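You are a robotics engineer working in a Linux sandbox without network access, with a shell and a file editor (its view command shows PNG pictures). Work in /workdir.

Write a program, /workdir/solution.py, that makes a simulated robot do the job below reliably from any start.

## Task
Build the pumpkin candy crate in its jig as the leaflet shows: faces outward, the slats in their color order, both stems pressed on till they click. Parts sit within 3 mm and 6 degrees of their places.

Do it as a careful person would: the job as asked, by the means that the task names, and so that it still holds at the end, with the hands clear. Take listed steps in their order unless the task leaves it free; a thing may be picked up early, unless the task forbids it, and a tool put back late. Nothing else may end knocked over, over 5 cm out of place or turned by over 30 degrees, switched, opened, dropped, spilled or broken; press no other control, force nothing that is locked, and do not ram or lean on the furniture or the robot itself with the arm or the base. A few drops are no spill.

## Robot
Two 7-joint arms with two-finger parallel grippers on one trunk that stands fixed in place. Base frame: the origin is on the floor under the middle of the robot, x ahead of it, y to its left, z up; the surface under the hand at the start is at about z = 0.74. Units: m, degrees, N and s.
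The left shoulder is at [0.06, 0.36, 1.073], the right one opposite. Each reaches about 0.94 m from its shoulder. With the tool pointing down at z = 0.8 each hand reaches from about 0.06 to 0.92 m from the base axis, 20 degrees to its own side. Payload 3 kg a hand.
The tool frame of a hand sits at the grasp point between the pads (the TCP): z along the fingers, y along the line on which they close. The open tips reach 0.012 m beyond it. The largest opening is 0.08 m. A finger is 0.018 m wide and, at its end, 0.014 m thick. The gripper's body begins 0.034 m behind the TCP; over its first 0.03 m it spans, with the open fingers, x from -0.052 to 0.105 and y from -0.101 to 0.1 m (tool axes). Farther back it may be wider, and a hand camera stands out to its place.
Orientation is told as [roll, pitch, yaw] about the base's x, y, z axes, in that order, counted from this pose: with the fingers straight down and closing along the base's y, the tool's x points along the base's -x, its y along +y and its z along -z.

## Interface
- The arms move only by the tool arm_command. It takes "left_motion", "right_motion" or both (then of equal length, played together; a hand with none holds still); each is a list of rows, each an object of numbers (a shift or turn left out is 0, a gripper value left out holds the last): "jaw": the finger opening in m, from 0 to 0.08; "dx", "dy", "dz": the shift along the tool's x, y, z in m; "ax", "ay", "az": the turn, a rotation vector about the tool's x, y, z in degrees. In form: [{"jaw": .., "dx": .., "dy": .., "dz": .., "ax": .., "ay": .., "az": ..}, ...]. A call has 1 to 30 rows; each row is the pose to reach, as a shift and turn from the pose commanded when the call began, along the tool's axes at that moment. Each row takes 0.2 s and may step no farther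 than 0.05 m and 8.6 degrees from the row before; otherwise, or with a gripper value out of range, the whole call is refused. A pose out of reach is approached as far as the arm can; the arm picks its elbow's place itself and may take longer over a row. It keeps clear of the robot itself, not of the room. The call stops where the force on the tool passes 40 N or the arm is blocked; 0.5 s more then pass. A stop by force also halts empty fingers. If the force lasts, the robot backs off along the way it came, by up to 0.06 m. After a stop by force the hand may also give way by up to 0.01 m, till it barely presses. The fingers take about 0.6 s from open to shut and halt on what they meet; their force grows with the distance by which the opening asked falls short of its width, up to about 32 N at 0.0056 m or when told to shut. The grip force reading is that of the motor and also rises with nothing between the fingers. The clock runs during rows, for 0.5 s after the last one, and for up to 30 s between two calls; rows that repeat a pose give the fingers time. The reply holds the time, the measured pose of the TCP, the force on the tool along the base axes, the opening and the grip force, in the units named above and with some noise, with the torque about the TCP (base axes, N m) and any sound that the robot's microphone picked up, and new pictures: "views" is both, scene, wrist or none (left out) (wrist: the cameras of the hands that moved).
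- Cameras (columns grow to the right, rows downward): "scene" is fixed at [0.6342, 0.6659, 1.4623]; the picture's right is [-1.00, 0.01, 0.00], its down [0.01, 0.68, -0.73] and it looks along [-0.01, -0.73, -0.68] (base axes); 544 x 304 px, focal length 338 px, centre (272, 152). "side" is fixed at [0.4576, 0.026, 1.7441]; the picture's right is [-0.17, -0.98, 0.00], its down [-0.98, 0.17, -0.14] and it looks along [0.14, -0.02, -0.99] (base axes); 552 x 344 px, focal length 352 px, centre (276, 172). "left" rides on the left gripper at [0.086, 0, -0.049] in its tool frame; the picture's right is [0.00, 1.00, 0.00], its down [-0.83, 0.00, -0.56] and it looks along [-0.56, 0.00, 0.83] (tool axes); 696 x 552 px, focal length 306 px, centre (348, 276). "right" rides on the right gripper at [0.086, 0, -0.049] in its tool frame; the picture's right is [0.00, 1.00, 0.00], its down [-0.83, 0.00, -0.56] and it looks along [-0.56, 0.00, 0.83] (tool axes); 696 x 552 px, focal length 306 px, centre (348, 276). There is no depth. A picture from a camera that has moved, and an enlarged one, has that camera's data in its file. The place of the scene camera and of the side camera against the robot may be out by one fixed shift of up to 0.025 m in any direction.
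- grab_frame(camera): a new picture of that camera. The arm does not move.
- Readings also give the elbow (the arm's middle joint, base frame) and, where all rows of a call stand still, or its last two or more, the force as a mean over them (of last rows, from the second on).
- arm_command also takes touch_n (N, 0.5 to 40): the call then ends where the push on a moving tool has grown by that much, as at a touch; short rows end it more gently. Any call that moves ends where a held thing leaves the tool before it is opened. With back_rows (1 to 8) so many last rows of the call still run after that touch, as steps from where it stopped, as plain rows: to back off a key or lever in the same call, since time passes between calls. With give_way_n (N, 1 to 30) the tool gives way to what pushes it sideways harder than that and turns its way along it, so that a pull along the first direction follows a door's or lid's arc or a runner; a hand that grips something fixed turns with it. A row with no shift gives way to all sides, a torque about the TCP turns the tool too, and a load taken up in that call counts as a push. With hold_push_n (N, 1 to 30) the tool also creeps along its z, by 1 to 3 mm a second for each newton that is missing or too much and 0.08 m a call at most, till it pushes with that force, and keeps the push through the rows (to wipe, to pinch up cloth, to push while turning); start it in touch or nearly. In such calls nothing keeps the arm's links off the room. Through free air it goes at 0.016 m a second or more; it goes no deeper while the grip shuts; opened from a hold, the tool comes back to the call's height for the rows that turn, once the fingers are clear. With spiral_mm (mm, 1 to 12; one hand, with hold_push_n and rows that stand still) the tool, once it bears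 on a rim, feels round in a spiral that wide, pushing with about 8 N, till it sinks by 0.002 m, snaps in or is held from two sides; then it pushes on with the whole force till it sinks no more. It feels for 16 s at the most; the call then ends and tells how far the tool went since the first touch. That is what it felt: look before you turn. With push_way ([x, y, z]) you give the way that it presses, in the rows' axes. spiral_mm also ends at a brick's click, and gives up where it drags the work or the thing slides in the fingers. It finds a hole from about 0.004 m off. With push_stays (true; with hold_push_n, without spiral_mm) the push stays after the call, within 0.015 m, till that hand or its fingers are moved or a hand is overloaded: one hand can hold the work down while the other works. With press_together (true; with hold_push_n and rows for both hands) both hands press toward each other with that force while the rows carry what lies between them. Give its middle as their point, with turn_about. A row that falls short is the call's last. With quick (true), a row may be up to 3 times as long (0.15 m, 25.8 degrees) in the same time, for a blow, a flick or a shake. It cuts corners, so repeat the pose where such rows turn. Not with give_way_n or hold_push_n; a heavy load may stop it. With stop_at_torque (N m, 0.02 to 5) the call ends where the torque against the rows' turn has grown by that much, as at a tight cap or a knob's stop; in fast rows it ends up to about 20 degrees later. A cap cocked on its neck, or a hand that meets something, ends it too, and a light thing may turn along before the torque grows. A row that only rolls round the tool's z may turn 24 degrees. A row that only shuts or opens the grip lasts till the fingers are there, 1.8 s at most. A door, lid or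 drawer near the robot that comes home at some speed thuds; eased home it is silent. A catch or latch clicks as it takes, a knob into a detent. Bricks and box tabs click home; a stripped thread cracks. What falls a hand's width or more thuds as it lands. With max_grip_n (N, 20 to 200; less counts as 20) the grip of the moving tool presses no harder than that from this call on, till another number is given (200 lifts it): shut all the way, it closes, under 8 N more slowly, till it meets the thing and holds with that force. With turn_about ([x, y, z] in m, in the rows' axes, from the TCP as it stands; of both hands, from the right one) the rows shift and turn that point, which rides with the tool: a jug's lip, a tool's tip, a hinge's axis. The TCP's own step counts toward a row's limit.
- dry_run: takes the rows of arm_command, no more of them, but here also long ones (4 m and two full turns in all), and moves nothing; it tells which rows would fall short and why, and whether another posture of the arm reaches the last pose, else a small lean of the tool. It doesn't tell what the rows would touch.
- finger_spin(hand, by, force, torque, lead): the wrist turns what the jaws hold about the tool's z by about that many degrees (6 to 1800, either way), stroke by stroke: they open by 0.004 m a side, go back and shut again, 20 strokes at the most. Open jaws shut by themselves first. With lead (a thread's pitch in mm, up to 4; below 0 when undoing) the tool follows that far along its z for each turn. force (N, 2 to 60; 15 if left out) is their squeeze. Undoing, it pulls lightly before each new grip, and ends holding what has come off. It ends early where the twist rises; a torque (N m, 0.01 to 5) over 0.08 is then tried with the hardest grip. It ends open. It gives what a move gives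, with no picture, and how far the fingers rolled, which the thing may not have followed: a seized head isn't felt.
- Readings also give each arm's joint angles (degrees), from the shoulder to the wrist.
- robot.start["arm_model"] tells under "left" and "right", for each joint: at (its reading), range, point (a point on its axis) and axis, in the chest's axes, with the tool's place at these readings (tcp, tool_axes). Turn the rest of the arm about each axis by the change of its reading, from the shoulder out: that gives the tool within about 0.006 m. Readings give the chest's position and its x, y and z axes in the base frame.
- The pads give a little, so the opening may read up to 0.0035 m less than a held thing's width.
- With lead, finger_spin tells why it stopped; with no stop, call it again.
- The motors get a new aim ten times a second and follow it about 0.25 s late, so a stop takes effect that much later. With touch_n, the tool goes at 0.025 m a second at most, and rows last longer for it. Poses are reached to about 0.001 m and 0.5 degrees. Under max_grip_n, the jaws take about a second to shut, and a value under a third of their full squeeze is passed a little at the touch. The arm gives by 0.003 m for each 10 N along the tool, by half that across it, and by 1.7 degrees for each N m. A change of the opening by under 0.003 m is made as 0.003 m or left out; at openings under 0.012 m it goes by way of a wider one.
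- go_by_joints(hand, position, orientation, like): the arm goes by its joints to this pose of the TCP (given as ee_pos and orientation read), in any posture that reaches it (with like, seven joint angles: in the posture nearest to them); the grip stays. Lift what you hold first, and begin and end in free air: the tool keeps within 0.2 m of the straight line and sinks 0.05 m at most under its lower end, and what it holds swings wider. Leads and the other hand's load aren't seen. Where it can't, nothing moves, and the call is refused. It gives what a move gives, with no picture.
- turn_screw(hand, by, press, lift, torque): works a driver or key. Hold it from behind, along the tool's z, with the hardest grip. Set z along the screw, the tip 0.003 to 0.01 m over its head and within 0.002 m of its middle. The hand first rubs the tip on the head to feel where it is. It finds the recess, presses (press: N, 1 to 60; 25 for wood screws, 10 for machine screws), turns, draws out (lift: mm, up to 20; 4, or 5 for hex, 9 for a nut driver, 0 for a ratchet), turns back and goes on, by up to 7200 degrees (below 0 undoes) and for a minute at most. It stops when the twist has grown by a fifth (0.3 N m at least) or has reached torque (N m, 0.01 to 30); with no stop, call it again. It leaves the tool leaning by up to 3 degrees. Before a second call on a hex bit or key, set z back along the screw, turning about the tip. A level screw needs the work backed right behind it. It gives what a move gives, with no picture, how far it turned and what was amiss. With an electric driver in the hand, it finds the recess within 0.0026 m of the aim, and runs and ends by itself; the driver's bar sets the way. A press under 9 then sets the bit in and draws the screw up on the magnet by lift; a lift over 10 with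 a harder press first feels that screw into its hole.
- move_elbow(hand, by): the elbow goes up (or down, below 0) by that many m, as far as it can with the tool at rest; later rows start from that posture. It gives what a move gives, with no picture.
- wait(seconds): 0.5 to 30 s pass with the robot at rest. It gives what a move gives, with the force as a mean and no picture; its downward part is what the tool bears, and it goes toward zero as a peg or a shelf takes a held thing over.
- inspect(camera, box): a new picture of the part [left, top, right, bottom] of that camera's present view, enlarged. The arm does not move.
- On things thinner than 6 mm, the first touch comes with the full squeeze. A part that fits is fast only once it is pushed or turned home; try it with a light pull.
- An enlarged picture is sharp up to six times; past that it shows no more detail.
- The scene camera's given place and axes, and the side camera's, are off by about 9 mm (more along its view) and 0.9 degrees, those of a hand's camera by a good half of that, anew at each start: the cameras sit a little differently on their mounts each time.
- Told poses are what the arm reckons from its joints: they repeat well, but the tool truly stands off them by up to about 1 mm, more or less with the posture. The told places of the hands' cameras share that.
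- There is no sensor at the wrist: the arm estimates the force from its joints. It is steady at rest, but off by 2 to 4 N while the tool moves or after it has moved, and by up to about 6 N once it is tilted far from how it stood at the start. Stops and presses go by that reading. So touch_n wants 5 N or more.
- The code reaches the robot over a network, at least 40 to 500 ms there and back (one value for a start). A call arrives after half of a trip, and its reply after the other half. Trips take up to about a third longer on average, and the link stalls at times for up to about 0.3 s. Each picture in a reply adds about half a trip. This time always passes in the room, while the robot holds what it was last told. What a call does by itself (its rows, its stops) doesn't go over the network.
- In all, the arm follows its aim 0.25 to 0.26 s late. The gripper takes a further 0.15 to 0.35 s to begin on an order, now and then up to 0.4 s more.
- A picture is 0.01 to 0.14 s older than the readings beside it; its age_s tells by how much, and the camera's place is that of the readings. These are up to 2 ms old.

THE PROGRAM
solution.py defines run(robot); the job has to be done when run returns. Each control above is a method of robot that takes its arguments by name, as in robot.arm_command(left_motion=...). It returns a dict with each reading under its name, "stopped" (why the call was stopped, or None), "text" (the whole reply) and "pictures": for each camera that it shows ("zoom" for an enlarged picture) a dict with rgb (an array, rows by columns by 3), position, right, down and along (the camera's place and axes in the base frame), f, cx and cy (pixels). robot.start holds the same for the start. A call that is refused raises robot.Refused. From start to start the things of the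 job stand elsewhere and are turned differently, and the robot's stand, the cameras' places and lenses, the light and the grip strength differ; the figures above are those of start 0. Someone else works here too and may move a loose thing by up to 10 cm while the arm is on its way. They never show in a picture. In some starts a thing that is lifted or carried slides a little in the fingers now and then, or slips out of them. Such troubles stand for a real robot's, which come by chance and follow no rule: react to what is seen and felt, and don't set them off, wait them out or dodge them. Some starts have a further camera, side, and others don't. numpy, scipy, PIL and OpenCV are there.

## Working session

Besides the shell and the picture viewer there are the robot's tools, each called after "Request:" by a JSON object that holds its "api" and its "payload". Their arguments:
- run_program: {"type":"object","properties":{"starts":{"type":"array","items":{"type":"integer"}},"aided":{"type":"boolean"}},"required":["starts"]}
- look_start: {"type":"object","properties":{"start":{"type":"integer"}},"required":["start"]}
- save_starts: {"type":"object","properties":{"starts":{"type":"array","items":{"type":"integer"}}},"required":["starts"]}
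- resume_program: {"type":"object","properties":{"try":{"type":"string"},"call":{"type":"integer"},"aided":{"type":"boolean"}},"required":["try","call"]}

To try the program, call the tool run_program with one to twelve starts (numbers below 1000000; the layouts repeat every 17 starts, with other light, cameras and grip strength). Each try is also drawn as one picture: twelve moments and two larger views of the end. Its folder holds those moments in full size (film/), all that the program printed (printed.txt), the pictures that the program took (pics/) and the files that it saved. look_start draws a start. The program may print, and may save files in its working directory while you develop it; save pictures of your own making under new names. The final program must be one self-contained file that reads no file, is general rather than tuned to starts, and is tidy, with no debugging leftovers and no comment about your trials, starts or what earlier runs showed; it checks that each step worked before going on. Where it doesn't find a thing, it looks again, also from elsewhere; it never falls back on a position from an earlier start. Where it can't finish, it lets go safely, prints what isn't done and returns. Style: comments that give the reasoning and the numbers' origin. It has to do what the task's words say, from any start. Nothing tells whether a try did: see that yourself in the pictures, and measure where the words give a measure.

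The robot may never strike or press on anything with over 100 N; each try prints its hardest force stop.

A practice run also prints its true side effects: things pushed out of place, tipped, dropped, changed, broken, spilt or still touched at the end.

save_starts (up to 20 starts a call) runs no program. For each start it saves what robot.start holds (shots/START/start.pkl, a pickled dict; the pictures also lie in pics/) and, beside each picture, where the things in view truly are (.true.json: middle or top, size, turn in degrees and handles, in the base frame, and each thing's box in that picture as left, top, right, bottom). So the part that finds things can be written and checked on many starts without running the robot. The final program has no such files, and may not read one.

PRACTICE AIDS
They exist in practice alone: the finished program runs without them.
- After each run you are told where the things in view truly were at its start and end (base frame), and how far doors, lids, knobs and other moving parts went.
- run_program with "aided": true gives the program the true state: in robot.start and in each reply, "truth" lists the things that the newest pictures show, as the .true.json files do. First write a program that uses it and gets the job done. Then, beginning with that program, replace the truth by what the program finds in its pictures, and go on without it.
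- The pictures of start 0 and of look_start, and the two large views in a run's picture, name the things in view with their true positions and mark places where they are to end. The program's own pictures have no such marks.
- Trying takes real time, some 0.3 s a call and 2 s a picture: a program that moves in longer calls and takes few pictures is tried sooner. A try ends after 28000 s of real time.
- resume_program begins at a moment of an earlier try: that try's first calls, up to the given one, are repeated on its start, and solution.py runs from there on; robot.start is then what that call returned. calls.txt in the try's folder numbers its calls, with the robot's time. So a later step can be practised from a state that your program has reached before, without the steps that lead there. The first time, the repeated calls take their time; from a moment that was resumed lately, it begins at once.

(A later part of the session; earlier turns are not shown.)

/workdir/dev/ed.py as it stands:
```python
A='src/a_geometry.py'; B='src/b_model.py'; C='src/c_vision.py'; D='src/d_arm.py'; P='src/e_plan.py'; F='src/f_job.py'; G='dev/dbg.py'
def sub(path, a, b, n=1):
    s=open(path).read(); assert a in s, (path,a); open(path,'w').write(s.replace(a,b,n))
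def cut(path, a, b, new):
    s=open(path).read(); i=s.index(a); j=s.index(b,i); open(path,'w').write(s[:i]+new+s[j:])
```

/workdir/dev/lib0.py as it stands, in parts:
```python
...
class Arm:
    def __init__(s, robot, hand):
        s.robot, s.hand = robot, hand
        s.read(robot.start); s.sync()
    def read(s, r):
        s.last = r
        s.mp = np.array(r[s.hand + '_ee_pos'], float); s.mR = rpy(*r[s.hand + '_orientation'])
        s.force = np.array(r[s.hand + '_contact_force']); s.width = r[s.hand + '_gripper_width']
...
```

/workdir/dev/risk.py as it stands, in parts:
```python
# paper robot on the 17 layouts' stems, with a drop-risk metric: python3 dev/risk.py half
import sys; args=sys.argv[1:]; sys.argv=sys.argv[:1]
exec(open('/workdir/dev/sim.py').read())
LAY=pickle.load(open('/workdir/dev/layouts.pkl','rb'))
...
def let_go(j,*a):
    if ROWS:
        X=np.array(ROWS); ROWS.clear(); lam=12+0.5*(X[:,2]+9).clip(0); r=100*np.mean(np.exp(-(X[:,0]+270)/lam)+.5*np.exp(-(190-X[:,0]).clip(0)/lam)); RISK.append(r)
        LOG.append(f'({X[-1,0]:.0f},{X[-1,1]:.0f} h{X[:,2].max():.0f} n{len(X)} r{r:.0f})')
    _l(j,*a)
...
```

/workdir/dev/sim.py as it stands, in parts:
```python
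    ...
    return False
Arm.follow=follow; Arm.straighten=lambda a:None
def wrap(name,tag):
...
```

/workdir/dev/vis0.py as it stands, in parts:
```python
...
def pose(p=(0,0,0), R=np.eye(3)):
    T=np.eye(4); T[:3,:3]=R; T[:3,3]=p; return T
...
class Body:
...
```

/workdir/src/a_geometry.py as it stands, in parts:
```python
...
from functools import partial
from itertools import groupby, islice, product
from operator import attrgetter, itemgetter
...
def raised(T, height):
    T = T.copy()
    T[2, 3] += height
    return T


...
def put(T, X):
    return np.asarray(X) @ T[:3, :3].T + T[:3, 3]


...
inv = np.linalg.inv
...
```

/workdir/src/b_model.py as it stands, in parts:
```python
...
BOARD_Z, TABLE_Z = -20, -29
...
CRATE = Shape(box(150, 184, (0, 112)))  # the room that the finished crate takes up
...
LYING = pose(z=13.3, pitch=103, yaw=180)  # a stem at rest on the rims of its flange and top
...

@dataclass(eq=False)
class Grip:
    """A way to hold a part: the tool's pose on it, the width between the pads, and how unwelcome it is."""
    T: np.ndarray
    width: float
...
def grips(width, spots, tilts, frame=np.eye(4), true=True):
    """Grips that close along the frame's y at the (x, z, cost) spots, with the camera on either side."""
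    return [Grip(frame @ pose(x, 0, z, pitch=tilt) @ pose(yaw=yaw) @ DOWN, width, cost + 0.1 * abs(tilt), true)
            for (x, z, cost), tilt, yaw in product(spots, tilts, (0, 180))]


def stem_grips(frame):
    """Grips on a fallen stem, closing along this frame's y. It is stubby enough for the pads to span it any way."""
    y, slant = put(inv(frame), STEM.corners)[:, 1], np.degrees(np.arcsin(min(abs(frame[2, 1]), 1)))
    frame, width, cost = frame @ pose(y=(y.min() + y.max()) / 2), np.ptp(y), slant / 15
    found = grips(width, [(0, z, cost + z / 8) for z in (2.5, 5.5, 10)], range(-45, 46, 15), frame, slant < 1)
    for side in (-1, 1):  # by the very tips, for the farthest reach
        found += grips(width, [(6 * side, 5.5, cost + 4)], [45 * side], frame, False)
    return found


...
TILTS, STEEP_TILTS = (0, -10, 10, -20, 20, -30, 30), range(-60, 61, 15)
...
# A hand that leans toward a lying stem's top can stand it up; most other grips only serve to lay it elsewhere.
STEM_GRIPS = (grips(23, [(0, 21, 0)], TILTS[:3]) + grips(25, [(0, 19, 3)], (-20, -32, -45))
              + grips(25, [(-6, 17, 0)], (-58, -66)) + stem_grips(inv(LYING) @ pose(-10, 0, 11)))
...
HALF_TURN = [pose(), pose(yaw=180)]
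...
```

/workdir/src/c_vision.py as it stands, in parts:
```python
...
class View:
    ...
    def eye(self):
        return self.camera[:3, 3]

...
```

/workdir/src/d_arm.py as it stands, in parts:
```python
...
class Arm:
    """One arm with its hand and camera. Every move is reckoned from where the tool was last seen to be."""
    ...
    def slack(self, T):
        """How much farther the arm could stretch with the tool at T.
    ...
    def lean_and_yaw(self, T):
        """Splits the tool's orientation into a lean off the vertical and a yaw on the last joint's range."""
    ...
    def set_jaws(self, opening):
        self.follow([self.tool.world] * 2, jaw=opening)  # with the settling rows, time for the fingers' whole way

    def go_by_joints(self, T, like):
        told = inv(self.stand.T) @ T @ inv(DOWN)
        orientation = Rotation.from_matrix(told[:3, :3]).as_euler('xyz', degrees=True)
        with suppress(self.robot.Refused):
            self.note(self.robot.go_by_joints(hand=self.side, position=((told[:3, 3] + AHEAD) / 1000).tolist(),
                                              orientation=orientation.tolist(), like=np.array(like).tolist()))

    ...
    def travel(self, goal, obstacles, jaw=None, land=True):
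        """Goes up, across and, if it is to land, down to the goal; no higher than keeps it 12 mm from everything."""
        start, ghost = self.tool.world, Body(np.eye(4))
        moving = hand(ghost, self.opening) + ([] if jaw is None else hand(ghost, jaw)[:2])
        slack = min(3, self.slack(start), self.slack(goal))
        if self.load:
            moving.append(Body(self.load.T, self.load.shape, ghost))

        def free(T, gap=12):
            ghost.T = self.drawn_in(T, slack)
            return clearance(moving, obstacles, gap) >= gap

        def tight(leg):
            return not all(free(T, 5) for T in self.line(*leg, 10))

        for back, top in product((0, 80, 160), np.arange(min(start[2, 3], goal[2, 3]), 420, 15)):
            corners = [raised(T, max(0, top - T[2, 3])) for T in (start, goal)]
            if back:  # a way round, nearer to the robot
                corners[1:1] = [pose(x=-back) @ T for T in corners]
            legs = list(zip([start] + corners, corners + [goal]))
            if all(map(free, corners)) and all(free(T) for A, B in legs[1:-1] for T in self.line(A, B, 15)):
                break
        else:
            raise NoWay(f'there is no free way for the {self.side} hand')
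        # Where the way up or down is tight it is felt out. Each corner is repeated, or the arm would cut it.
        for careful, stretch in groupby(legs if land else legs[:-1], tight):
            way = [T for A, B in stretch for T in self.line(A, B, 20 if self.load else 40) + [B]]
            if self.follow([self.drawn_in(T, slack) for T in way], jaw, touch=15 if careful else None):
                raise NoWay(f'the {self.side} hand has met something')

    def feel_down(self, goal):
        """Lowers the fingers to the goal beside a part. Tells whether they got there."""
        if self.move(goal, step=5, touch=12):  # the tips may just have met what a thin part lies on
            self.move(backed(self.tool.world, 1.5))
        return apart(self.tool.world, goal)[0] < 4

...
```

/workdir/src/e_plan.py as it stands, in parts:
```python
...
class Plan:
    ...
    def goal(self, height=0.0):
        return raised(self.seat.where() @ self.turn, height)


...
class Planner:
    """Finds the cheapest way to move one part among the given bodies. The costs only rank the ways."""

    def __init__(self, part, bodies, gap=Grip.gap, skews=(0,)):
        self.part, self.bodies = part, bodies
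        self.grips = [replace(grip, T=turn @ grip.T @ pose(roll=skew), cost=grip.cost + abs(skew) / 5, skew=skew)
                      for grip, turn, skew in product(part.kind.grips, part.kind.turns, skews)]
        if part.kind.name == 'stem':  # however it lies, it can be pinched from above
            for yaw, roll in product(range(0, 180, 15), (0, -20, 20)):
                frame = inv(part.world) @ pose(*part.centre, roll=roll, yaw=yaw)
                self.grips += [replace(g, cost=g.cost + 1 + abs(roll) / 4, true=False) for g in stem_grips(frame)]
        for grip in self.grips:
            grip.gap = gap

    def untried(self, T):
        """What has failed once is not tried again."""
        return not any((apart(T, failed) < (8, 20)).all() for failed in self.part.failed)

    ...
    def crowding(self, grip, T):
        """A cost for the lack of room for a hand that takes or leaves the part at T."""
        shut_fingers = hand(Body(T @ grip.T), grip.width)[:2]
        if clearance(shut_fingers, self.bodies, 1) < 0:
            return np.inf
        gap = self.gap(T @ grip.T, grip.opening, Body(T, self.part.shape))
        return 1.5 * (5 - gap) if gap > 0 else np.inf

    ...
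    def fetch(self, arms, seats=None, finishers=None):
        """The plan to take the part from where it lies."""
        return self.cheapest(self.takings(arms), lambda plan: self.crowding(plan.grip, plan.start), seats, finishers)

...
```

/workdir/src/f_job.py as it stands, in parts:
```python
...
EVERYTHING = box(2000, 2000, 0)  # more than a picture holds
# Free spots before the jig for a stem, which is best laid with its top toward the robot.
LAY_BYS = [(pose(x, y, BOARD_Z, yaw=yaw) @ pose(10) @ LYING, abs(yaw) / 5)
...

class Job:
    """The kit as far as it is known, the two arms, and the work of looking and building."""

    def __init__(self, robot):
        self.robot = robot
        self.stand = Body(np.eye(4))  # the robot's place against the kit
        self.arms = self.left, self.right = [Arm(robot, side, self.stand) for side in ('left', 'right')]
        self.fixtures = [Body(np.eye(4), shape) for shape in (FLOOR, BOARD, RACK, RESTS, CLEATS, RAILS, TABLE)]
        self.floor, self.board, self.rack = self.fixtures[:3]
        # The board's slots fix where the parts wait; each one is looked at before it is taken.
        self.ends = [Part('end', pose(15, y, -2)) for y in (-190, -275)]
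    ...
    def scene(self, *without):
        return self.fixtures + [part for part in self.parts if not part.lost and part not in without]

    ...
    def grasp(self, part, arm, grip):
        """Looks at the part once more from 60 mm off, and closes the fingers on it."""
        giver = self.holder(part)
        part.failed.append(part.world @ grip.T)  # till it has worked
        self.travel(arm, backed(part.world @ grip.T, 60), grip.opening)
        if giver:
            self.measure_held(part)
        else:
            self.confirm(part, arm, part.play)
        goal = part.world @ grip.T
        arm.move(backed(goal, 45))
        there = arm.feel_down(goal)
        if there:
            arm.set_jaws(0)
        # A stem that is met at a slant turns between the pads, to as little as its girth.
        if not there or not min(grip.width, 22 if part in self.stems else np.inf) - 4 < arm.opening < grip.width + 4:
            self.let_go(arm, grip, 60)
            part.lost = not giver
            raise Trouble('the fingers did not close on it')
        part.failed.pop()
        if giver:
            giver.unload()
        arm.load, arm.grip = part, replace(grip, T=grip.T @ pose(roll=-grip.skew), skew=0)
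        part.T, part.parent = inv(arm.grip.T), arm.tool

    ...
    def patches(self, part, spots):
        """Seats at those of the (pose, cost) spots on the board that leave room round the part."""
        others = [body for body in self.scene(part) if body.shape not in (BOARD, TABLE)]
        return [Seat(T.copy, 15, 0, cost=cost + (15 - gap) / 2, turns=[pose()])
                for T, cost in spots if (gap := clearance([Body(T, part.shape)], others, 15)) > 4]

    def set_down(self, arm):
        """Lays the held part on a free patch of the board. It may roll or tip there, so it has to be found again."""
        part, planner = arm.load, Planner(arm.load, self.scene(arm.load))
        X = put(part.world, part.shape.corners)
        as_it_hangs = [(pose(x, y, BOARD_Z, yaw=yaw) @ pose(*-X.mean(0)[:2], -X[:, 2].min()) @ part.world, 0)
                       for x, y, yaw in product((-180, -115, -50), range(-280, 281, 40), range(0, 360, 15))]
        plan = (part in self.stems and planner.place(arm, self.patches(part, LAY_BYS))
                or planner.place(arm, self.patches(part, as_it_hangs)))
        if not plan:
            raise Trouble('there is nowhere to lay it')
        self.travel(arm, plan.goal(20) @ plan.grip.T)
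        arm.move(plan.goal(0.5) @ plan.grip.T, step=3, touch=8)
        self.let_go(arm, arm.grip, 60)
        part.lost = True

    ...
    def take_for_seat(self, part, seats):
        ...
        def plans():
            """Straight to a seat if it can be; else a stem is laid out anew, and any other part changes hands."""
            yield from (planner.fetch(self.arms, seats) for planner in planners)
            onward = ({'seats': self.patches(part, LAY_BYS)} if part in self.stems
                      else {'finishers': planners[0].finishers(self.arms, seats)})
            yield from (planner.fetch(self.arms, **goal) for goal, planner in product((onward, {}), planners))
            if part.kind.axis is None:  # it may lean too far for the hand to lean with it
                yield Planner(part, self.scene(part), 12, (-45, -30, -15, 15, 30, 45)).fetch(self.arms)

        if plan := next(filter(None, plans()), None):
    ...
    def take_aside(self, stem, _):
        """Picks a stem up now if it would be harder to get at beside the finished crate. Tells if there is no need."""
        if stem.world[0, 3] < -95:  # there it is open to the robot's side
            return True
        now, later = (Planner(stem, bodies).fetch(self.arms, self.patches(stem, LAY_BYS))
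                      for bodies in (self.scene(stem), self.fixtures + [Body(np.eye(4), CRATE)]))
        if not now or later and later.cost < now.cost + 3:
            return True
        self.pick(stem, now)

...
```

```bash
cd /workdir && python3 - <<'EOF'
exec(open('dev/ed.py').read())
# grips
sub(B,'''    found = grips(width, [(0, z, cost + z / 8) for z in (2.5, 5.5, 10)], range(-45, 46, 15), frame, slant < 1)
''','''    found = grips(width, [(0, z, cost + z / 8) for z in (2.5, 5.5, 10)], range(-45, 46, 15), frame, slant < 1)
    if slant < 1:  # by the flange alone, where something stands beside the rest
        flange = put(inv(frame), (0, 0, 1.5))[0]
        found += grips(width, [(k * flange, 5.5, 1 + k) for k in (0.8, 1.4)], range(-30, 31, 15), frame, False)
''')
cut(P,'''    def __init__(self, part, bodies, gap=Grip.gap, skews=(0,)):''','''    def untried(''','''    def __init__(self, part, bodies, gap=Grip.gap, daring=False):
        """If daring, it takes a plate with the hand rolled off its faces, or a stem even from end to end."""
        self.part, self.bodies = part, bodies
        skews = (-45, -30, -15, 15, 30, 45) if daring and part.kind.axis is None else (0,)
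        self.grips = [replace(grip, T=turn @ grip.T @ pose(roll=skew), cost=grip.cost + abs(skew) / 5, skew=skew)
                      for grip, turn, skew in product(part.kind.grips, part.kind.turns, skews)]
        if part.kind.name == 'stem':  # however it lies, it can be pinched from above
            for yaw, roll in product(range(0, 180, 15), (0, -20, 20)):
                frame = inv(part.world) @ pose(*part.centre, roll=roll, yaw=yaw)
                # From the flange's rim to the top's is 33. A wider grip bears on the peg's tip, which may glance off.
                self.grips += [replace(grip, cost=grip.cost + 1 + abs(roll) / 4, true=False)
                               for grip in stem_grips(frame) if daring or grip.width < 33.5]
        for grip in self.grips:
            grip.gap = 12 if grip.skew else gap

''')
# arm
sub(D,'''    def go_by_joints(self, T, like):''','''    def pinch(self, least):
        """Shuts the fingers in their smallest steps of 3 mm, on something that is at least so wide.

        Shut at once, they would shoot a badly met cone off the table.
        """
        for opening in np.arange(self.opening - 3.3, least - 4, -3.3):
            self.set_jaws(opening)
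            if self.opening > opening + 1.5:
                return self.set_jaws(0)

    def go_by_joints(self, T, like):''')
cut(D,'''        for back, top in product((0, 80, 160)''','''            legs = list(zip''','''        def routes(back, top):
            A, B = (raised(T, max(0, top - T[2, 3])) for T in (start, goal))
            yield [A, pose(x=-back) @ A, pose(x=-back) @ B, B] if back else [A, B]  # round by the robot, or straight
            if self.load and not back:  # a part that slips should not fall far: it may stay lower turning last or first
                shift = pose(*(B - A)[:3, 3])
                yield from ([A, T, B] for T in (shift @ A, inv(shift) @ B)
                            if self.slack(T) > 20 and self.lean_and_yaw(T)[2] < 150)

        heights = np.arange(min(start[2, 3], goal[2, 3]), 420, 15)
        for corners in chain.from_iterable(starmap(routes, product((0, 80, 160), heights))):
''')
sub(A,'from itertools import groupby, islice, product','from itertools import chain, groupby, islice, product, starmap')
# job
cut(F,'''# Free spots before the jig''','''

class Job:''','''# Free spots for a stem: on the emptied rack, between the rails, and before the jig. It is best laid with its top
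# toward the robot, and far from the table's front edge.
LAY_BYS = [(pose(x, y, z, yaw=yaw) @ pose(10) @ LYING, abs(yaw) / 15 - x / 10)
           for x, y, z in [(-65, -232, -2), (-65, 235, BOARD_Z), *product((-112, -190), (-83, 83), [BOARD_Z])]
           for yaw in range(-90, 91, 30)]
''')
cut(F,'''        there = arm.feel_down(goal)
        if there:''','''            self.let_go(arm, grip, 60)''','''        there = arm.feel_down(goal)
        # A stem that is met at a slant turns between the pads, to as little as its girth of 22. The pads give by 3.5.
        least = (22 if part in self.stems else grip.width) - 4
        if there and part in self.stems:
            arm.pinch(least)
        elif there:
            arm.set_jaws(0)
        if not there or not least < arm.opening < grip.width + 4:
''')
sub(F,'''    def set_down(self, arm):''','''    def lay_bys(self, stem):
        """Seats on the board at which a hand will have room to lean in over the stem's top and stand it up."""
        others = [body for body in self.scene(stem) if body in self.fixtures + self.stems]
        planner = Planner(stem, others + [Body(np.eye(4), CRATE)])
        return self.patches(stem, [(T, cost) for T, cost in LAY_BYS if any(
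            planner.crowding(grip, T @ turn) < np.inf for grip, turn in product(RIGHTING_GRIPS, HALF_TURN))])

    def set_down(self, arm):''')
s=open(F).read().replace('self.patches(part, LAY_BYS)','self.lay_bys(part)').replace('self.patches(stem, LAY_BYS)','self.lay_bys(stem)'); open(F,'w').write(s)
sub(F,'''            if part.kind.axis is None:  # it may lean too far for the hand to lean with it
                yield Planner(part, self.scene(part), 12, (-45, -30, -15, 15, 30, 45)).fetch(self.arms)
''','''            yield Planner(part, self.scene(part), 3.5, daring=True).fetch(self.arms)
''')
cut(B,'''STEM_GRIPS = (''','''

@dataclass
class Kind''','''RIGHTING_GRIPS = grips(25, [(-6, 17, 0)], (-58, -66))
STEM_GRIPS = (grips(23, [(0, 21, 0)], TILTS[:3]) + grips(25, [(0, 19, 3)], (-20, -32, -45))
              + RIGHTING_GRIPS + stem_grips(inv(LYING) @ pose(-10, 0, 11)))
''')
sub('dev/risk.py','''h{X[:,2].max():.0f} n{len(X)}''','''h{X[:,2].max():.0f} e{X[X[:,0]<-140,2].max(initial=0):.0f}''')
sub('dev/sim.py','Arm.follow=follow;','Arm.follow=follow; Arm.pinch=lambda a,l:a.set_jaws(0);')
EOF
awk 'length>120 {print FILENAME": "FNR": "length}' src/*.py
(timeout 570 python3 dev/risk.py 0 > /tmp/r0.txt 2>&1 &); timeout 570 python3 dev/risk.py 1 > /tmp/r1.txt 2>&1; while pgrep -f risk.py >/dev/null; do sleep 2; done; sort -n /tmp/r0.txt /tmp/r1.txt
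```

```text
0 R16 9s l26>(0,-87 h149 e0 r6) l23>(0,86 h149 e87 r9)
total 176
2 R26 19s l28>(-66,235 h130 e0 r7) l26>(0,-87 h149 e0 r9) l23>(-0,86 h149 e87 r9)
4 R15 32s r32>(-113,83 h85 e0 r2) r25>(0,-86 h149 e0 r7) l33>(-66,235 h25 e25 r1) l25>(-0,86 h149 e0 r5)
6 R27 45s l23>(0,86 h149 e31 r8) r39>(-113,84 h141 e0 r7) l26>(-66,235 h85 e0 r2) l26>(0,-87 h149 e0 r9)
8 R20 18s l26>(-66,235 h85 e85 r7) l25>(-0,86 h149 e0 r5) r23>(0,-87 h149 e72 r8)
10 R23 17s l31>(-66,235 h115 e0 r6) r25>(0,-86 h149 e0 r9) l23>(0,86 h149 e87 r9)
12 R16 7s r23>(0,-87 h149 e72 r8) l25>(-0,86 h149 e57 r7)
14 R19 19s r26>(-113,-83 h100 e0 r5) l23>(0,86 h149 e31 r8) l26>(0,-87 h149 e0 r6)
16 R15 19s r26>(-113,-83 h70 e0 r2) l23>(0,86 h149 e31 r8) l26>(0,-87 h149 e0 r6)
```

```bash
cd /workdir && ls && wc -l src/*.py && cat dev/risk.py && cat /tmp/r1.txt | head; pgrep -af python
```

```text
dev
old
pics
runs
shots
solution.py
src
start0
  202 src/a_geometry.py
  221 src/b_model.py
  258 src/c_vision.py
  197 src/d_arm.py
  244 src/e_plan.py
  675 src/f_job.py
 1797 total
# paper robot on the 17 layouts' stems, with a drop-risk metric: python3 dev/risk.py half
import sys; args=sys.argv[1:]; sys.argv=sys.argv[:1]
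exec(open('/workdir/dev/sim.py').read())
LAY=pickle.load(open('/workdir/dev/layouts.pkl','rb'))
Y0={**dict.fromkeys((5,7,8,12,13),-90),**dict.fromkeys((10,11,14,15),-40),**dict.fromkeys((0,1,3),10),**dict.fromkeys((2,4,6,9,16),60)}
ROWS=[]; RISK=[]
_f=Arm.follow
def follow(a,poses,jaw=None,touch=None):
    if a.load and a.load.name=='stem':
        for A,T in zip([a.tool.world]+poses,poses):
            if apart(A,T).max()>1: ROWS.append(put(T@a.load.T,a.load.middle))
    return _f(a,poses,jaw,touch)
Arm.follow=follow
_l=Job.let_go
def let_go(j,*a):
    if ROWS:
        X=np.array(ROWS); ROWS.clear(); lam=12+0.5*(X[:,2]+9).clip(0); r=100*np.mean(np.exp(-(X[:,0]+270)/lam)+.5*np.exp(-(190-X[:,0]).clip(0)/lam)); RISK.append(r)
        LOG.append(f'({X[-1,0]:.0f},{X[-1,1]:.0f} h{X[:,2].max():.0f} e{X[X[:,0]<-140,2].max(initial=0):.0f} r{r:.0f})')
    _l(j,*a)
Job.let_go=let_go
total=0
for n in (sorted(LAY)[int(args[0])::2] if len(args)==1 else map(int,args)):
    j,_,_=stage(Y0[n],0); LOG.clear(); RISK.clear(); t=time.time()
    for s,v in zip(j.stems,LAY[n]): s.T=pose(*v); s.level()
    order=[(p,parts,seats) for parts,seats in j.steps() for p in parts]
    try:
      with contextlib.redirect_stdout(io.StringIO()):
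        for part,parts,seats in order:
            seats=[s for s in seats if s not in j.placed.values()]
            for s in j.stems:
                if part in j.ends: j.part=s; j.deliver(s,[],j.take_aside)
            if part in j.stems:
                j.part=part; j.weigh(seats,[w for w in parts if w is not part and w not in j.placed],part); j.deliver(part,seats,j.take_for_seat)
            else: part.T=seats[0].where(); j.placed[part]=seats[0]
    except Trouble: LOG.append('FAIL')
    total+=sum(RISK); print(n,f'R{sum(RISK):.0f} {time.time()-t:.0f}s',' '.join(LOG).replace('pick','').replace(' lay ','>').replace(' ins ','>')[:200],flush=True)
print('total',round(total))
```

```bash
cd /workdir && cat src/f_job.py
```

```text
# ---------------------------------------------------------------- the job

# The chamfers guide a part in from about 1.4 off. If one keeps catching, the cameras may err: it is tried to each side.
AIMS = ((0, 0), (0, 0), (0.7, 0.7), (-0.7, -0.7), (0.7, -0.7), (-0.7, 0.7))
# Levels of support: edges laid on a picture by chance get about 0.1, those of a true fit 0.3 to 0.7.
SEEN, FOUND, SURE = 0.2, 0.25, 0.5
# The left camera's wide looks, as x and y of their targets, heading and slope. The right one's are their mirror images.
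SURVEY = ((-60, 130, 0, 56), (-30, 330, -20, 70), (-60, 200, -75, 45), (-60, 60, -25, 35), (-80, 60, 50, 56))
EVERYTHING = box(2000, 2000, 0)  # more than a picture holds
# Free spots for a stem: on the emptied rack, between the rails, and before the jig. It is best laid with its top
# toward the robot, and far from the table's front edge.
LAY_BYS = [(pose(x, y, z, yaw=yaw) @ pose(10) @ LYING, abs(yaw) / 15 - x / 10)
           for x, y, z in [(-65, -232, -2), (-65, 235, BOARD_Z), *product((-112, -190), (-83, 83), [BOARD_Z])]
           for yaw in range(-90, 91, 30)]


class Job:
    """The kit as far as it is known, the two arms, and the work of looking and building."""

    def __init__(self, robot):
        self.robot = robot
        self.stand = Body(np.eye(4))  # the robot's place against the kit
        self.arms = self.left, self.right = [Arm(robot, side, self.stand) for side in ('left', 'right')]
        self.fixtures = [Body(np.eye(4), shape) for shape in (FLOOR, BOARD, RACK, RESTS, CLEATS, RAILS, TABLE)]
        self.floor, self.board, self.rack = self.fixtures[:3]
        # The board's slots fix where the parts wait; each one is looked at before it is taken.
        self.ends = [Part('end', pose(15, y, -2)) for y in (-190, -275)]
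        self.dividers = [Part('divider', pose(-145, y, -2)) for y in (-190, -275)]
        self.slats = [Part('slat', pose(x, 235, -4, yaw=90)) for x in NOTCHES]
        self.dowel = Part('dowel', pose(-156, 0, -4, yaw=90))
        self.stems = [Part('stem', pose(-155, 122, -7), pose(-155, -122, -7)) for _ in range(2)]
        self.parts = self.ends + self.dividers + self.slats + [self.dowel] + self.stems
        self.placed, self.first_views = {}, []  # placed tells each finished part's seat

    def other(self, arm):
        return self.right if arm is self.left else self.left

    def holder(self, part):
        return next((arm for arm in self.arms if arm.load is part), None)

    def scene(self, *without):
        return self.fixtures + [part for part in self.parts if not part.lost and part not in without]

    def obstacles(self, arm):
        return self.scene(arm.load) + self.other(arm).hand()

    def travel(self, arm, goal, jaw=None, land=True):
        arm.tool.T = np.eye(4)
        arm.travel(goal, self.obstacles(arm), jaw, land)

    def withdraw(self, arm):
        if arm.load:  # it keeps low over the board
            return self.travel(arm, pose(-130, 270 * arm.sign, 100, yaw=-45 * arm.sign) @ DOWN, land=False)
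        post = aimed((-50, 40 * arm.sign, 0), -60 * arm.sign, 45, 600)
        if apart(arm.tool.world, post)[0] > 10:
            self.travel(arm, post)
        arm.straighten()

    def park(self, *arms):
        """Takes the hands out of each other's way, the higher one first."""
        for arm in sorted(arms, key=lambda arm: -arm.tool.world[2, 3]):
            try:
                self.withdraw(arm)
            except NoWay:
                arm.untangle()
                self.withdraw(arm)

    # ------------------------------------------------------------ looking

    def picture(self, arm, points):
        arm.tool.T = np.eye(4)
        return arm.picture(points, arm.hand()[:3] + self.other(arm).hand())

    def watch(self, arm, target, stations, screens=()):
        """Takes the camera to the first (heading, slope, distance) from which the target is in plain view."""
        hands = self.other(arm).hand()
        for heading, slope, distance in stations:
            T = aimed(target, heading, slope, distance)
            eye, moving = put(T, MOUNT[:3, 3]), hand(Body(T), arm.opening)
            hidden = any(body.meets(eye, [target], 10)[0] < 1 for body in hands[2:]) or any(
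                body.meets(eye, [target])[0] < 1 - 25 / distance for body in screens)
            if (arm.slack(T) > 10 and not hidden and clearance(moving, hands, 60) >= 60
                    and clearance(moving, self.scene()) >= 30 and arm.reaches(T)):
                self.travel(arm, T)
                return True
        return False

    def find_kit(self):
        """Finds the board anywhere in view by its colours: dark floor and slats, orange ends, pale wood."""
        swatches = [((95, 65, 50), product(range(-50, 51, 20), range(-95, 96, 19), [0])),
                    ((235, 190, 125), product((-125, -105, -85, 85, 100), range(-140, 141, 20), [BOARD_Z])),
                    ((200, 85, 20), product(range(-35, 66, 25), (-190, -275), (50, 75, 100))),
                    ((65, 65, 55), product(NOTCHES, range(175, 296, 30), [3]))]
        X, expected = map(np.array, zip(*[(p, np.log(np.add(c, 25))) for c, points in swatches for p in points]))
        expected -= expected.mean(0)
        for x, y in ((-250, 220), (-330, 330)):
            for arm in self.arms:
                arm.move(pose(x, y * arm.sign, 300) @ DOWN, step=40)
            views = [self.picture(arm, EVERYTHING) for arm in self.arms]

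            def match(poses):
                total = 0
                for view in views:
                    uv = view.pixels(spread(poses, X))
                    inside = view.within(uv)[..., None]
                    seen = sample(cv2.GaussianBlur(view.image, (0, 0), 1.5), uv) * inside
                    seen -= seen.sum(1, keepdims=True) / inside.sum(1, keepdims=True).clip(1) * inside
                    total = total + (seen * expected).sum((1, 2)) / np.sqrt((seen ** 2).sum((1, 2)) + 5)
                return total

            guesses = nudge(RNG.uniform(-1, 1, (20000, 6)) * [200, 350, 0, 0, 0, 180])
            self.stand.T = inv(hunt(match, guesses, np.array([15, 15, 0, 0, 0, 6]), 7))
            free = {self.stand: (6, 6, 1, 0, 0, 1), **{arm.mount: MOUNT_PLAY for arm in self.arms}}
            fit(list(product(views, self.landmarks())), free, self.scene(), (16, 8, 0))
            if support(views, self.floor, self.scene()) > 0.3:
                return views
            self.stand.T = np.eye(4)
        raise Trouble('the kit is nowhere in view')

    def landmarks(self):
        """What stands still and has clear edges."""
        return [self.floor, self.board, self.rack] + [
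            part for part in self.parts if part.parent is None and not part.lost and part.kind.name != 'stem']

    def survey(self):
        """Wide pictures of the board and the table round it, from all sides."""
        views = []
        for arm in self.arms:
            self.park(self.other(arm))
            for x, y, heading, slope in SURVEY:
                stations = [(heading * arm.sign, slope, distance) for distance in (300, 350, 400)]
                if self.watch(arm, (x, y * arm.sign, 0), stations):
                    views.append(self.picture(arm, EVERYTHING))
        self.park(*self.arms)
        return views

    def calibrate(self):
        """Fits the kit's place and both cameras' mounts to pictures from all round; turned views tell them apart."""
        views = self.find_kit() + self.survey()
        free = {self.stand: (3, 3, 1.5, 0.1, 0.1, 0.5), **{arm.mount: MOUNT_PLAY for arm in self.arms}}
        fit(list(product(views, self.landmarks())), free, self.scene(), (10, 5))
        for end in self.ends:
            self.find_face(end, views)
        free.update({view.tool: np.multiply(ARM_PLAY, 0.5) for view in views})
        fit(list(product(views, self.landmarks())), free, self.scene(), (0, 0))
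        return views

    def regroup(self):
        """Draws both hands back, and looks whether the board has been shifted: it only lies on the table."""
        self.park(*self.arms)
        views, before = [self.picture(arm, box(400, 660, 0)) for arm in self.arms], self.stand.T
        fits = []
        for shift, turn, spans in ((0.01, 0, (0,)), (6, 1, (16, 6, 0)), (30, 3, (70, 25, 8, 0))):
            self.stand.T = before
            free = {self.stand: (shift, shift, 0, 0, 0, turn)}
            fit(list(product(views, self.landmarks())), free, self.scene(), spans)
            seen = np.mean([support(views, body, self.scene()) for body in (self.board, self.rack)])
            fits.append((seen - 0.1 * bool(turn), self.stand.T))  # a shift has to be clearly the better fit
        self.stand.T = max(fits, key=itemgetter(0))[1]

    def colours(self, views, body, X):
        """The colours (as logarithms) of these points of the body, wherever they are seen."""
        X = put(body.world, X)
        seen = [sample(view.image, view.pixels(X))[view.sees(X, self.scene(), body)] for view in views]
        return np.vstack(seen + [np.empty((0, 3))])

    def looks_at(self, part, views):
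        """The views at hand and then, if those have not settled the question, close-ups of the part."""
        yield views
        yield self.close_ups(part.centre, part.size + 30)

    def find_face(self, end, views):
        """Turns the end's model so that its +y is the side with the black eyes and mouth."""
        for views in self.looks_at(end, views):
            dark = []
            for y in (10, -10):
                red = self.colours(views, end, list(product(range(-38, 39, 2), [y], range(20, 93, 2))))[:, 0]
                # A face blackens about a quarter of this field, a back none of it; unseen counts as in between.
                dark.append(np.mean(red < np.percentile(red, 70) - 0.6) if len(red) > 700 else 0.08)
            if abs(dark[0] - dark[1]) > 0.03:
                end.T = end.T @ pose(yaw=180 * (dark[1] > dark[0]))
                return
        end.lost = True
        raise Trouble("an end's face cannot be told from its back")

    def sort_slats(self, views):
        """Puts the slats in the leaflet's order: black, green, purple. Green less blue tells the three apart."""
        X = list(product(range(-70, 71, 5), (-3, 3), (3, 6, 9)))
        for views in self.looks_at(self.slats[2], views):
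            tint = {slat: np.median(self.colours(views, slat, X), axis=0) @ (0, 1, -1) for slat in self.slats}
            purple, black, green = np.reshape(sorted(self.slats, key=tint.get), (3, 2))
            if min(tint[black[0]] - tint[purple[1]], tint[green[0]] - tint[black[1]]) > 0.08:
                self.slats = [*black, *green, *purple]
                for slat, colour in zip(self.slats, np.repeat(['black', 'green', 'purple'], 2)):
                    slat.rename(colour + ' slat')
                return
        raise Trouble('the slats are not two each of three colours')

    def frame(self, arm, points):
        """A picture of the points and what is round them, with the tool's true place fitted to the landmarks."""
        view = self.picture(arm, np.vstack([points + corner for corner in box(50, 50, 30)]))
        fit(list(product([view], self.landmarks())), {view.tool: ARM_PLAY}, self.scene(), (3,))
        return view

    def settle(self, part, views, play):
        """Fits the part to the views, looking farther afield only while the fit is poor. Gives its support."""
        scene, holder, fits = self.scene(), part.parent, []
        pivot = Body(np.eye(4), parent=holder) if holder else Body(pose(*part.centre))
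        part.ride_on(pivot)
        start, reach = pivot.T, max(play[:3])
        for scale, spans in ((1, (0, 0)), (1, (3 * reach, reach)), (3, (8 * reach, 3 * reach, reach))):
            pivot.T = start
            fit(list(product(views, [part])), {pivot: np.multiply(play, scale)}, scene, spans)
            fits.append((support(views, part, scene) - 0.02 * len(fits), pivot.T))
            if len(fits) > 1 and max(fit[0] for fit in fits) > SURE:
                break
        pivot.T = max(fits, key=itemgetter(0))[1]
        free = {pivot: np.multiply(play, 0.5), **{view.tool: ARM_PLAY for view in views}}
        free.update({end: SEAT_PLAY for end in self.ends if end in self.placed and end is not part})
        fit(list(product(views, [body for body in self.landmarks() if body is not part] + [part])), free, scene, (0, 0))
        part.ride_on(holder)
        return support(views, part, scene)

    def try_pose(self, part, views, T, play):
        """Fits the part from a guessed pose, and gives its support and pose."""
        tools = [view.tool.T for view in views]
        part.T, part.lost = T, False
        seen = self.settle(part, views, play)
        for view, tool in zip(views, tools):  # a wrong guess must not bend the next one
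            view.tool.T = tool
        return seen, part.T

    def measure(self, part, arms, play):
        """Looks at the part where it should be. Tells whether it is there."""
        points = put(part.world, part.shape.corners)
        return self.settle(part, [self.frame(arm, points) for arm in arms], play) > SEEN

    def confirm(self, part, arm, play):
        if not self.measure(part, [arm], play):
            part.lost = True
            raise Trouble('it is not where it was')

    def close_ups(self, target, size):
        """Up to four pictures of a spot, from well apart."""
        views = []
        for arm in sorted(self.arms, key=lambda arm: -arm.sign * target[1]):
            self.park(self.other(arm))
            for heading, slope in ((-70, 55), (0, 40), (0, 85), (70, 55), (-130, 60)):
                stations = [(heading * arm.sign + turn, slope + steeper, distance + size) for steeper in (0, 15, -15)
                            for distance in (150, 230) for turn in (0, -20, 20) if slope + steeper < 90]
                if len(views) < 4 and self.watch(arm, target, stations, self.scene()):
                    views.append(self.frame(arm, target + box(size, size, 0)))
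            if len(views) > 2:
                break
        return views

    def spots(self, part, views):
        """Places to look for the part: below where it was last, then where wide pictures show its tint."""
        if part.T is not None:
            yield part.centre * (1, 1, 0)
        traces, tried = [Traces(view, part, self.scene()) for view in views or self.survey()], []
        for trace in traces if part.T is not None else []:
            earlier = min(self.first_views, key=lambda view: apart(view.tool.world, trace.view.tool.world) @ (1, 5))
            trace.discount(Traces(earlier, part, self.scene()))

        def allowed(poses):
            return np.all([np.linalg.norm(poses[:, :3, 3] - spot, axis=1) > part.size / 2 for spot in tried], axis=0)

        for _ in range(3):
            tried.append(put(track_down(part, traces, allowed), part.middle))
            yield tried[-1]

    def guesses(self, part, views, spot, likely):
< truncated lines 274-397 >
...gap := clearance([Body(T, part.shape)], others, 15)) > 4]

    def lay_bys(self, stem):
        """Seats on the board at which a hand will have room to lean in over the stem's top and stand it up."""
        others = [body for body in self.scene(stem) if body in self.fixtures + self.stems]
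        planner = Planner(stem, others + [Body(np.eye(4), CRATE)])
        return self.patches(stem, [(T, cost) for T, cost in LAY_BYS if any(
            planner.crowding(grip, T @ turn) < np.inf for grip, turn in product(RIGHTING_GRIPS, HALF_TURN))])

    def set_down(self, arm):
        """Lays the held part on a free patch of the board. It may roll or tip there, so it has to be found again."""
        part, planner = arm.load, Planner(arm.load, self.scene(arm.load))
        X = put(part.world, part.shape.corners)
        as_it_hangs = [(pose(x, y, BOARD_Z, yaw=yaw) @ pose(*-X.mean(0)[:2], -X[:, 2].min()) @ part.world, 0)
                       for x, y, yaw in product((-180, -115, -50), range(-280, 281, 40), range(0, 360, 15))]
        plan = (part in self.stems and planner.place(arm, self.lay_bys(part))
                or planner.place(arm, self.patches(part, as_it_hangs)))
        if not plan:
            raise Trouble('there is nowhere to lay it')
        self.travel(arm, plan.goal(20) @ plan.grip.T)
        arm.move(plan.goal(0.5) @ plan.grip.T, step=3, touch=8)
        self.let_go(arm, arm.grip, 60)
        part.lost = True

    def measure_held(self, part, play=GRIP_PLAY):
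        """Looks at a held part with both cameras. If it isn't as it was, it has swung round between the pads."""
        start = part.T
        if self.measure(part, self.arms, play):
            return
        views = [self.frame(arm, put(part.parent.world, box(*[1.5 * part.size] * 3))) for arm in self.arms]
        swung = [self.try_pose(part, views, swing @ start, GRIP_PLAY) for swing in wheeled(6, *range(-120, 121, 15))]
        seen, T = max(swung, key=itemgetter(0))
        part.T = T if seen > SEEN else start
        raise Trouble('it has swung round in the fingers' if seen > SEEN else 'it is not seen in the fingers')

    def line_up(self, part, arm, goal, play):
        """Brings the part to the goal, till the cameras find it within the joint's play of 0.4 mm.

        The arm itself scatters by about as much, so a little more is allowed each time.
        """
        for tolerance in (0.4, 0.5, 0.6, 0.7, 0.8, 1.0):
            arm.move(goal @ inv(part.T), step=6, touch=12)
            self.measure_held(part, play)
            miss = part.miss(goal)
            if np.abs(miss[:, :2].mean(0)).max() < tolerance and np.abs(miss).max() < tolerance + 0.8:
                return
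        raise Trouble('it will not line up')

    def lower(self, part, plan, height):
        """Moves the part straight up or down to so far above its seat, and tells whether it got there."""
        arm = plan.arm
        arm.move(raised(arm.tool.world, plan.goal(height)[2, 3] - part.world[2, 3]), step=4, touch=12)
        self.measure_held(part)
        return (np.abs(part.miss(plan.goal(max(height, 0)))) < (4, 4, 2.5)).all()

    def bring_over(self, part, plan):
        """Carries the part to above its seat, and sets the other hand's camera to watch it from the side."""
        arm, seat, watcher = plan.arm, plan.seat, self.other(plan.arm)
        if seat.lead:
            self.travel(arm, pose(*seat.lead) @ plan.goal() @ inv(part.T), land=False)
        self.travel(arm, plan.goal(seat.clear + 15) @ inv(part.T))
        stations = [(-watcher.sign * heading, slope, distance)
                    for distance, slope, heading in product((320, 390), (35, 45), (50, 35, 65, 20, 80))]
        self.watch(watcher, put(plan.goal(seat.entry), part.shape.corners.mean(0)), stations)
        self.measure_held(part)
        if (apart(part.T, inv(plan.grip.T)) > (3, 4)).any():
            held = replace(plan.grip, T=inv(part.T))
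            if Planner(part, self.scene(part)).crowding(held, plan.goal(plan.drop)) == np.inf:
                raise Trouble('it has slid too far in the fingers')

    def insert(self, part, plan):
        arm, seat = plan.arm, plan.seat
        self.bring_over(part, plan)
        for aim in AIMS:
            self.line_up(part, arm, pose(*aim) @ plan.goal(seat.clear + 3), GRIP_PLAY)
            if seat.entry < seat.clear:  # down there the crate hides most of it
                self.line_up(part, arm, pose(*aim) @ plan.goal(seat.entry + 3), FIRM_PLAY)
            # A long way down is begun with a short one: a part that has caught on a rim shows by lagging behind.
            if (seat.entry < 25 or self.lower(part, plan, seat.entry - 9)) and self.lower(part, plan, plan.drop or -1):
                self.let_go(arm, plan.grip, min(seat.clear + 30, 90))
                part.T = plan.goal()
                part.lost = not self.measure(part, self.arms, DROP_PLAY)
                return
            self.lower(part, plan, seat.clear + 10)
        raise Trouble('it will not go in')

    def carry_on(self, part, arm, seats):
        """Takes a held part one stage on: into a seat, or else to where it can be gripped anew."""
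        planner, other = Planner(part, self.scene(part)), self.other(arm)
        plan = planner.place(arm, seats)
        if not plan and part not in self.stems:
            self.park(*self.arms)  # from here neither arm is in the way of the other's dry runs
            plan = (planner.place(arm, seats) or planner.relay(arm, other, seats)
                    or planner.relay(arm, other, finishers=planner.finishers([arm], seats))  # there and back
                    or planner.relay(arm, other))
        if not plan:
            self.set_down(arm)
        elif plan.arm is arm:
            self.insert(part, plan)
        else:
            self.hand_over(part, plan)

    def take_for_seat(self, part, seats):
        """Picks the part up, unless it sits in a seat. Then it counts as placed, and this tells so."""
        for seat in seats:
            if part.sits(seat.where()):
                if part in self.stems:
                    self.press(part)
                self.placed[part] = seat
                return True
        planners = [Planner(part, self.scene(part), gap) for gap in (7, 3.5)]

        def plans():
            """Straight to a seat if it can be; else a stem is laid out anew, and any other part changes hands."""
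            yield from (planner.fetch(self.arms, seats) for planner in planners)
            onward = ({'seats': self.lay_bys(part)} if part in self.stems
                      else {'finishers': planners[0].finishers(self.arms, seats)})
            yield from (planner.fetch(self.arms, **goal) for goal, planner in product((onward, {}), planners))
            yield Planner(part, self.scene(part), 3.5, daring=True).fetch(self.arms)

        if plan := next(filter(None, plans()), None):
            self.pick(part, plan)
        elif push := planners[1].shove(self.arms):
            self.push(part, *push)
        else:
            part.lost = True
            raise Trouble('no hand can get at it')

    def take_aside(self, stem, _):
        """Picks a stem up now if it would be harder to get at beside the finished crate. Tells if there is no need."""
        if stem.world[0, 3] < -95:  # there it is open to the robot's side
            return True
        now, later = (Planner(stem, bodies).fetch(self.arms, self.lay_bys(stem))
                      for bodies in (self.scene(stem), self.fixtures + [Body(np.eye(4), CRATE)]))
        if not now or later and later.cost < now.cost + 3:
            return True
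        self.pick(stem, now)

    def deliver(self, part, seats, take):
        """Goes on from whatever state the part is in, held, lost or lying, till there is no more need to take it.

        Tells whether there was trouble on the way.
        """
        troubles = in_a_row = 0
        for _ in range(20):
            try:
                if in_a_row:
                    self.regroup()
                arm = self.holder(part)
                if arm and in_a_row > 1:  # what has failed twice is begun afresh, with a new look and a new grip
                    self.set_down(arm)
                elif arm:
                    self.carry_on(part, arm, seats)
                else:
                    if part.lost:
                        self.find(part, seats)
                    self.park(*self.arms)
                    if take(part, seats):
                        return troubles > 0
                in_a_row = 0
            except (Trouble, self.robot.Refused) as trouble:
                print(f'Trouble with the {part.name}: {trouble}.')
                troubles, in_a_row = troubles + 1, in_a_row + 1
                if troubles == 7:
                    break
        raise Trouble(f'the {part.name} could not be put in place')

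    def clicks(self):
        return self.left.clicks + self.right.clicks

    def press(self, stem):
        """Presses the stem on with shut fingertips, harder each time, till it clicks."""
        poses = [pose(*put(stem.world, (0, 0, 28 + 12)), yaw=yaw) @ DOWN for yaw in range(0, 360, 90)]
        arm, T = min(product(self.arms, poses), key=lambda way: strain(*way) + 0.01 * way[0].lean_and_yaw(way[1])[2])
        self.travel(arm, raised(T, 30), 0)
        self.confirm(stem, arm, SEAT_PLAY)
        for push in (18, 27, 35, 35):  # such fits take 5 to about 25 N, and the arm itself stops at 40
            if self.clicks() <= len(set(self.stems) & set(self.placed)):
                arm.move(raised(T, 2))
                arm.move(raised(T, -26), step=1.5, touch=push)  # the arm gives by 3 mm for each 10 N
                arm.move(raised(T, 30))
        self.confirm(stem, arm, SEAT_PLAY)

    def between_ends(self, x, z):
        """The pose of a part that spans the two ends as they really stand, so far from their middles."""
        a, b = sorted((put(end.world, (x * end.world[0, 0], 0, 100)) for end in self.ends), key=lambda p: p[1])
        return pose(*(a + b)[:2] / 2, z, yaw=np.degrees(np.arctan2(*(b - a)[1::-1])))

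    def stem_hole(self, side):
        return max((end.world @ STEM_HOLE for end in self.ends), key=lambda T: side * T[1, 3])

    def steps(self):
        """The leaflet's steps: the parts of each, and their seats."""
        # The ends' tenons are 15 long, and their faces look outward.
        yield self.ends, [Seat(partial(pose, 0, 82 * side, yaw=90 - 90 * side), 15, 15) for side in (1, -1)]
        for level in range(3):
            z = 13 + 26 * level
            entry = 106 + 13 - z  # the slat's lower edge meets the grooves' lips at 106
            yield self.slats[2 * level:2 * level + 2], [
                Seat(partial(self.between_ends, x, z), entry, entry, drops=(0, 4, 8)) for x in (48, -48)]
        # A divider has only 2.5 mm to either side as its tenon passes the slats' top edges at 78.
        yield self.dividers, [Seat(partial(pose, 0, y), 78 + 15, 15, (6, 8, 10), lead=(-125, 0, 0)) for y in (24, -24)]
        # The dowel rests on the notches' floors at 98.5, below the ends' tops at 112.
        yield [self.dowel], [Seat(partial(self.between_ends, 0, 98.5 + 6), 13.5, 13.5)]
        # A stem's peg is 10 long, and is only pressed home once the hand has let go of it.
        yield self.stems, [Seat(partial(self.stem_hole, side), 10, 10, (1.5, 3.5), lead=(-110, 45 * side, -112))
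                           for side in (1, -1)]

    def review(self):
        """Looks the crate over. A part that has been knocked out of its seat no longer counts as placed."""
        views = self.close_ups(np.array([0, 0, 70]), 130)
        for part, seat in list(self.placed.items()):
            shown = sum(len(view.outline(part, self.scene())[0]) for view in views)
            if shown > 100 and support(views, part, self.scene()) < 0.75 * SEEN:
                seated = part.T
                with suppress(Trouble):
                    self.find(part, [seat])
                if part.lost or part.near(seated, 10):  # much of it is hidden, so only a clear sight elsewhere counts
                    part.T, part.lost = seated, False
                else:
                    print(f'The {part.name} is out of its place.')
                    del self.placed[part]

    def build(self):
        views = self.first_views = self.calibrate()
        self.sort_slats(views)
        with suppress(Trouble):  # a stem that isn't seen now is looked for again once the rack is empty
            for stem in self.stems:
                self.find(stem, views=views)
        self.park(*self.arms)
        order = [(part, parts, seats) for parts, seats in self.steps() for part in parts]
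        for _ in range(len(order) + 4):  # up to four parts may have to be put in again
            part, parts, seats = next(entry for entry in order if entry[0] not in self.placed)
            for stem in self.stems:
                if part in self.ends and not stem.lost:
                    self.deliver(stem, [], self.take_aside)
            seats = [seat for seat in seats if seat not in self.placed.values()]
            self.weigh(seats, [twin for twin in parts if twin is not part and twin not in self.placed], part)
            if self.deliver(part, seats, self.take_for_seat) or len(self.placed) == len(order):
                self.review()
            if len(self.placed) == len(order):
                return
        raise Trouble('parts keep coming out of their places')

    def weigh(self, seats, twins, part):
        """Gives each seat the cost of what taking it leaves for the part's twin."""
        for seat, other in zip(seats, seats[::-1]):
            seat.cost = 0
            for twin in twins:
                left = [replace(other, cost=0)]
                plan = not twin.lost and Planner(twin, self.scene(twin, part)).fetch(self.arms, left)
                seat.cost = plan.cost if plan else 50

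    def leave(self):
        """Takes both hands clear. What one of them still holds is first laid on the board."""
        for arm in sorted(self.arms, key=lambda arm: arm.load is not None):
            try:
                self.park(arm)
                if arm.load:
                    self.set_down(arm)
                    self.park(arm)
            except (Trouble, self.robot.Refused) as trouble:
                print(f'The {arm.side} hand could not withdraw: {trouble}.')

    def report(self):
        missing = [part.name for part in self.parts if part not in self.placed]
        if missing:
            return 'Not in place: ' + ', '.join(missing) + '.'
        return 'The crate is built.' if self.clicks() >= 2 else 'All parts are in place, but a stem did not click.'


def run(robot):
    job = Job(robot)
    try:
        job.build()
    except Exception as trouble:  # whatever went wrong, the hands still have to let go and withdraw
        print(f'Giving up: {trouble}.')
    job.leave()
    print(job.report())
```

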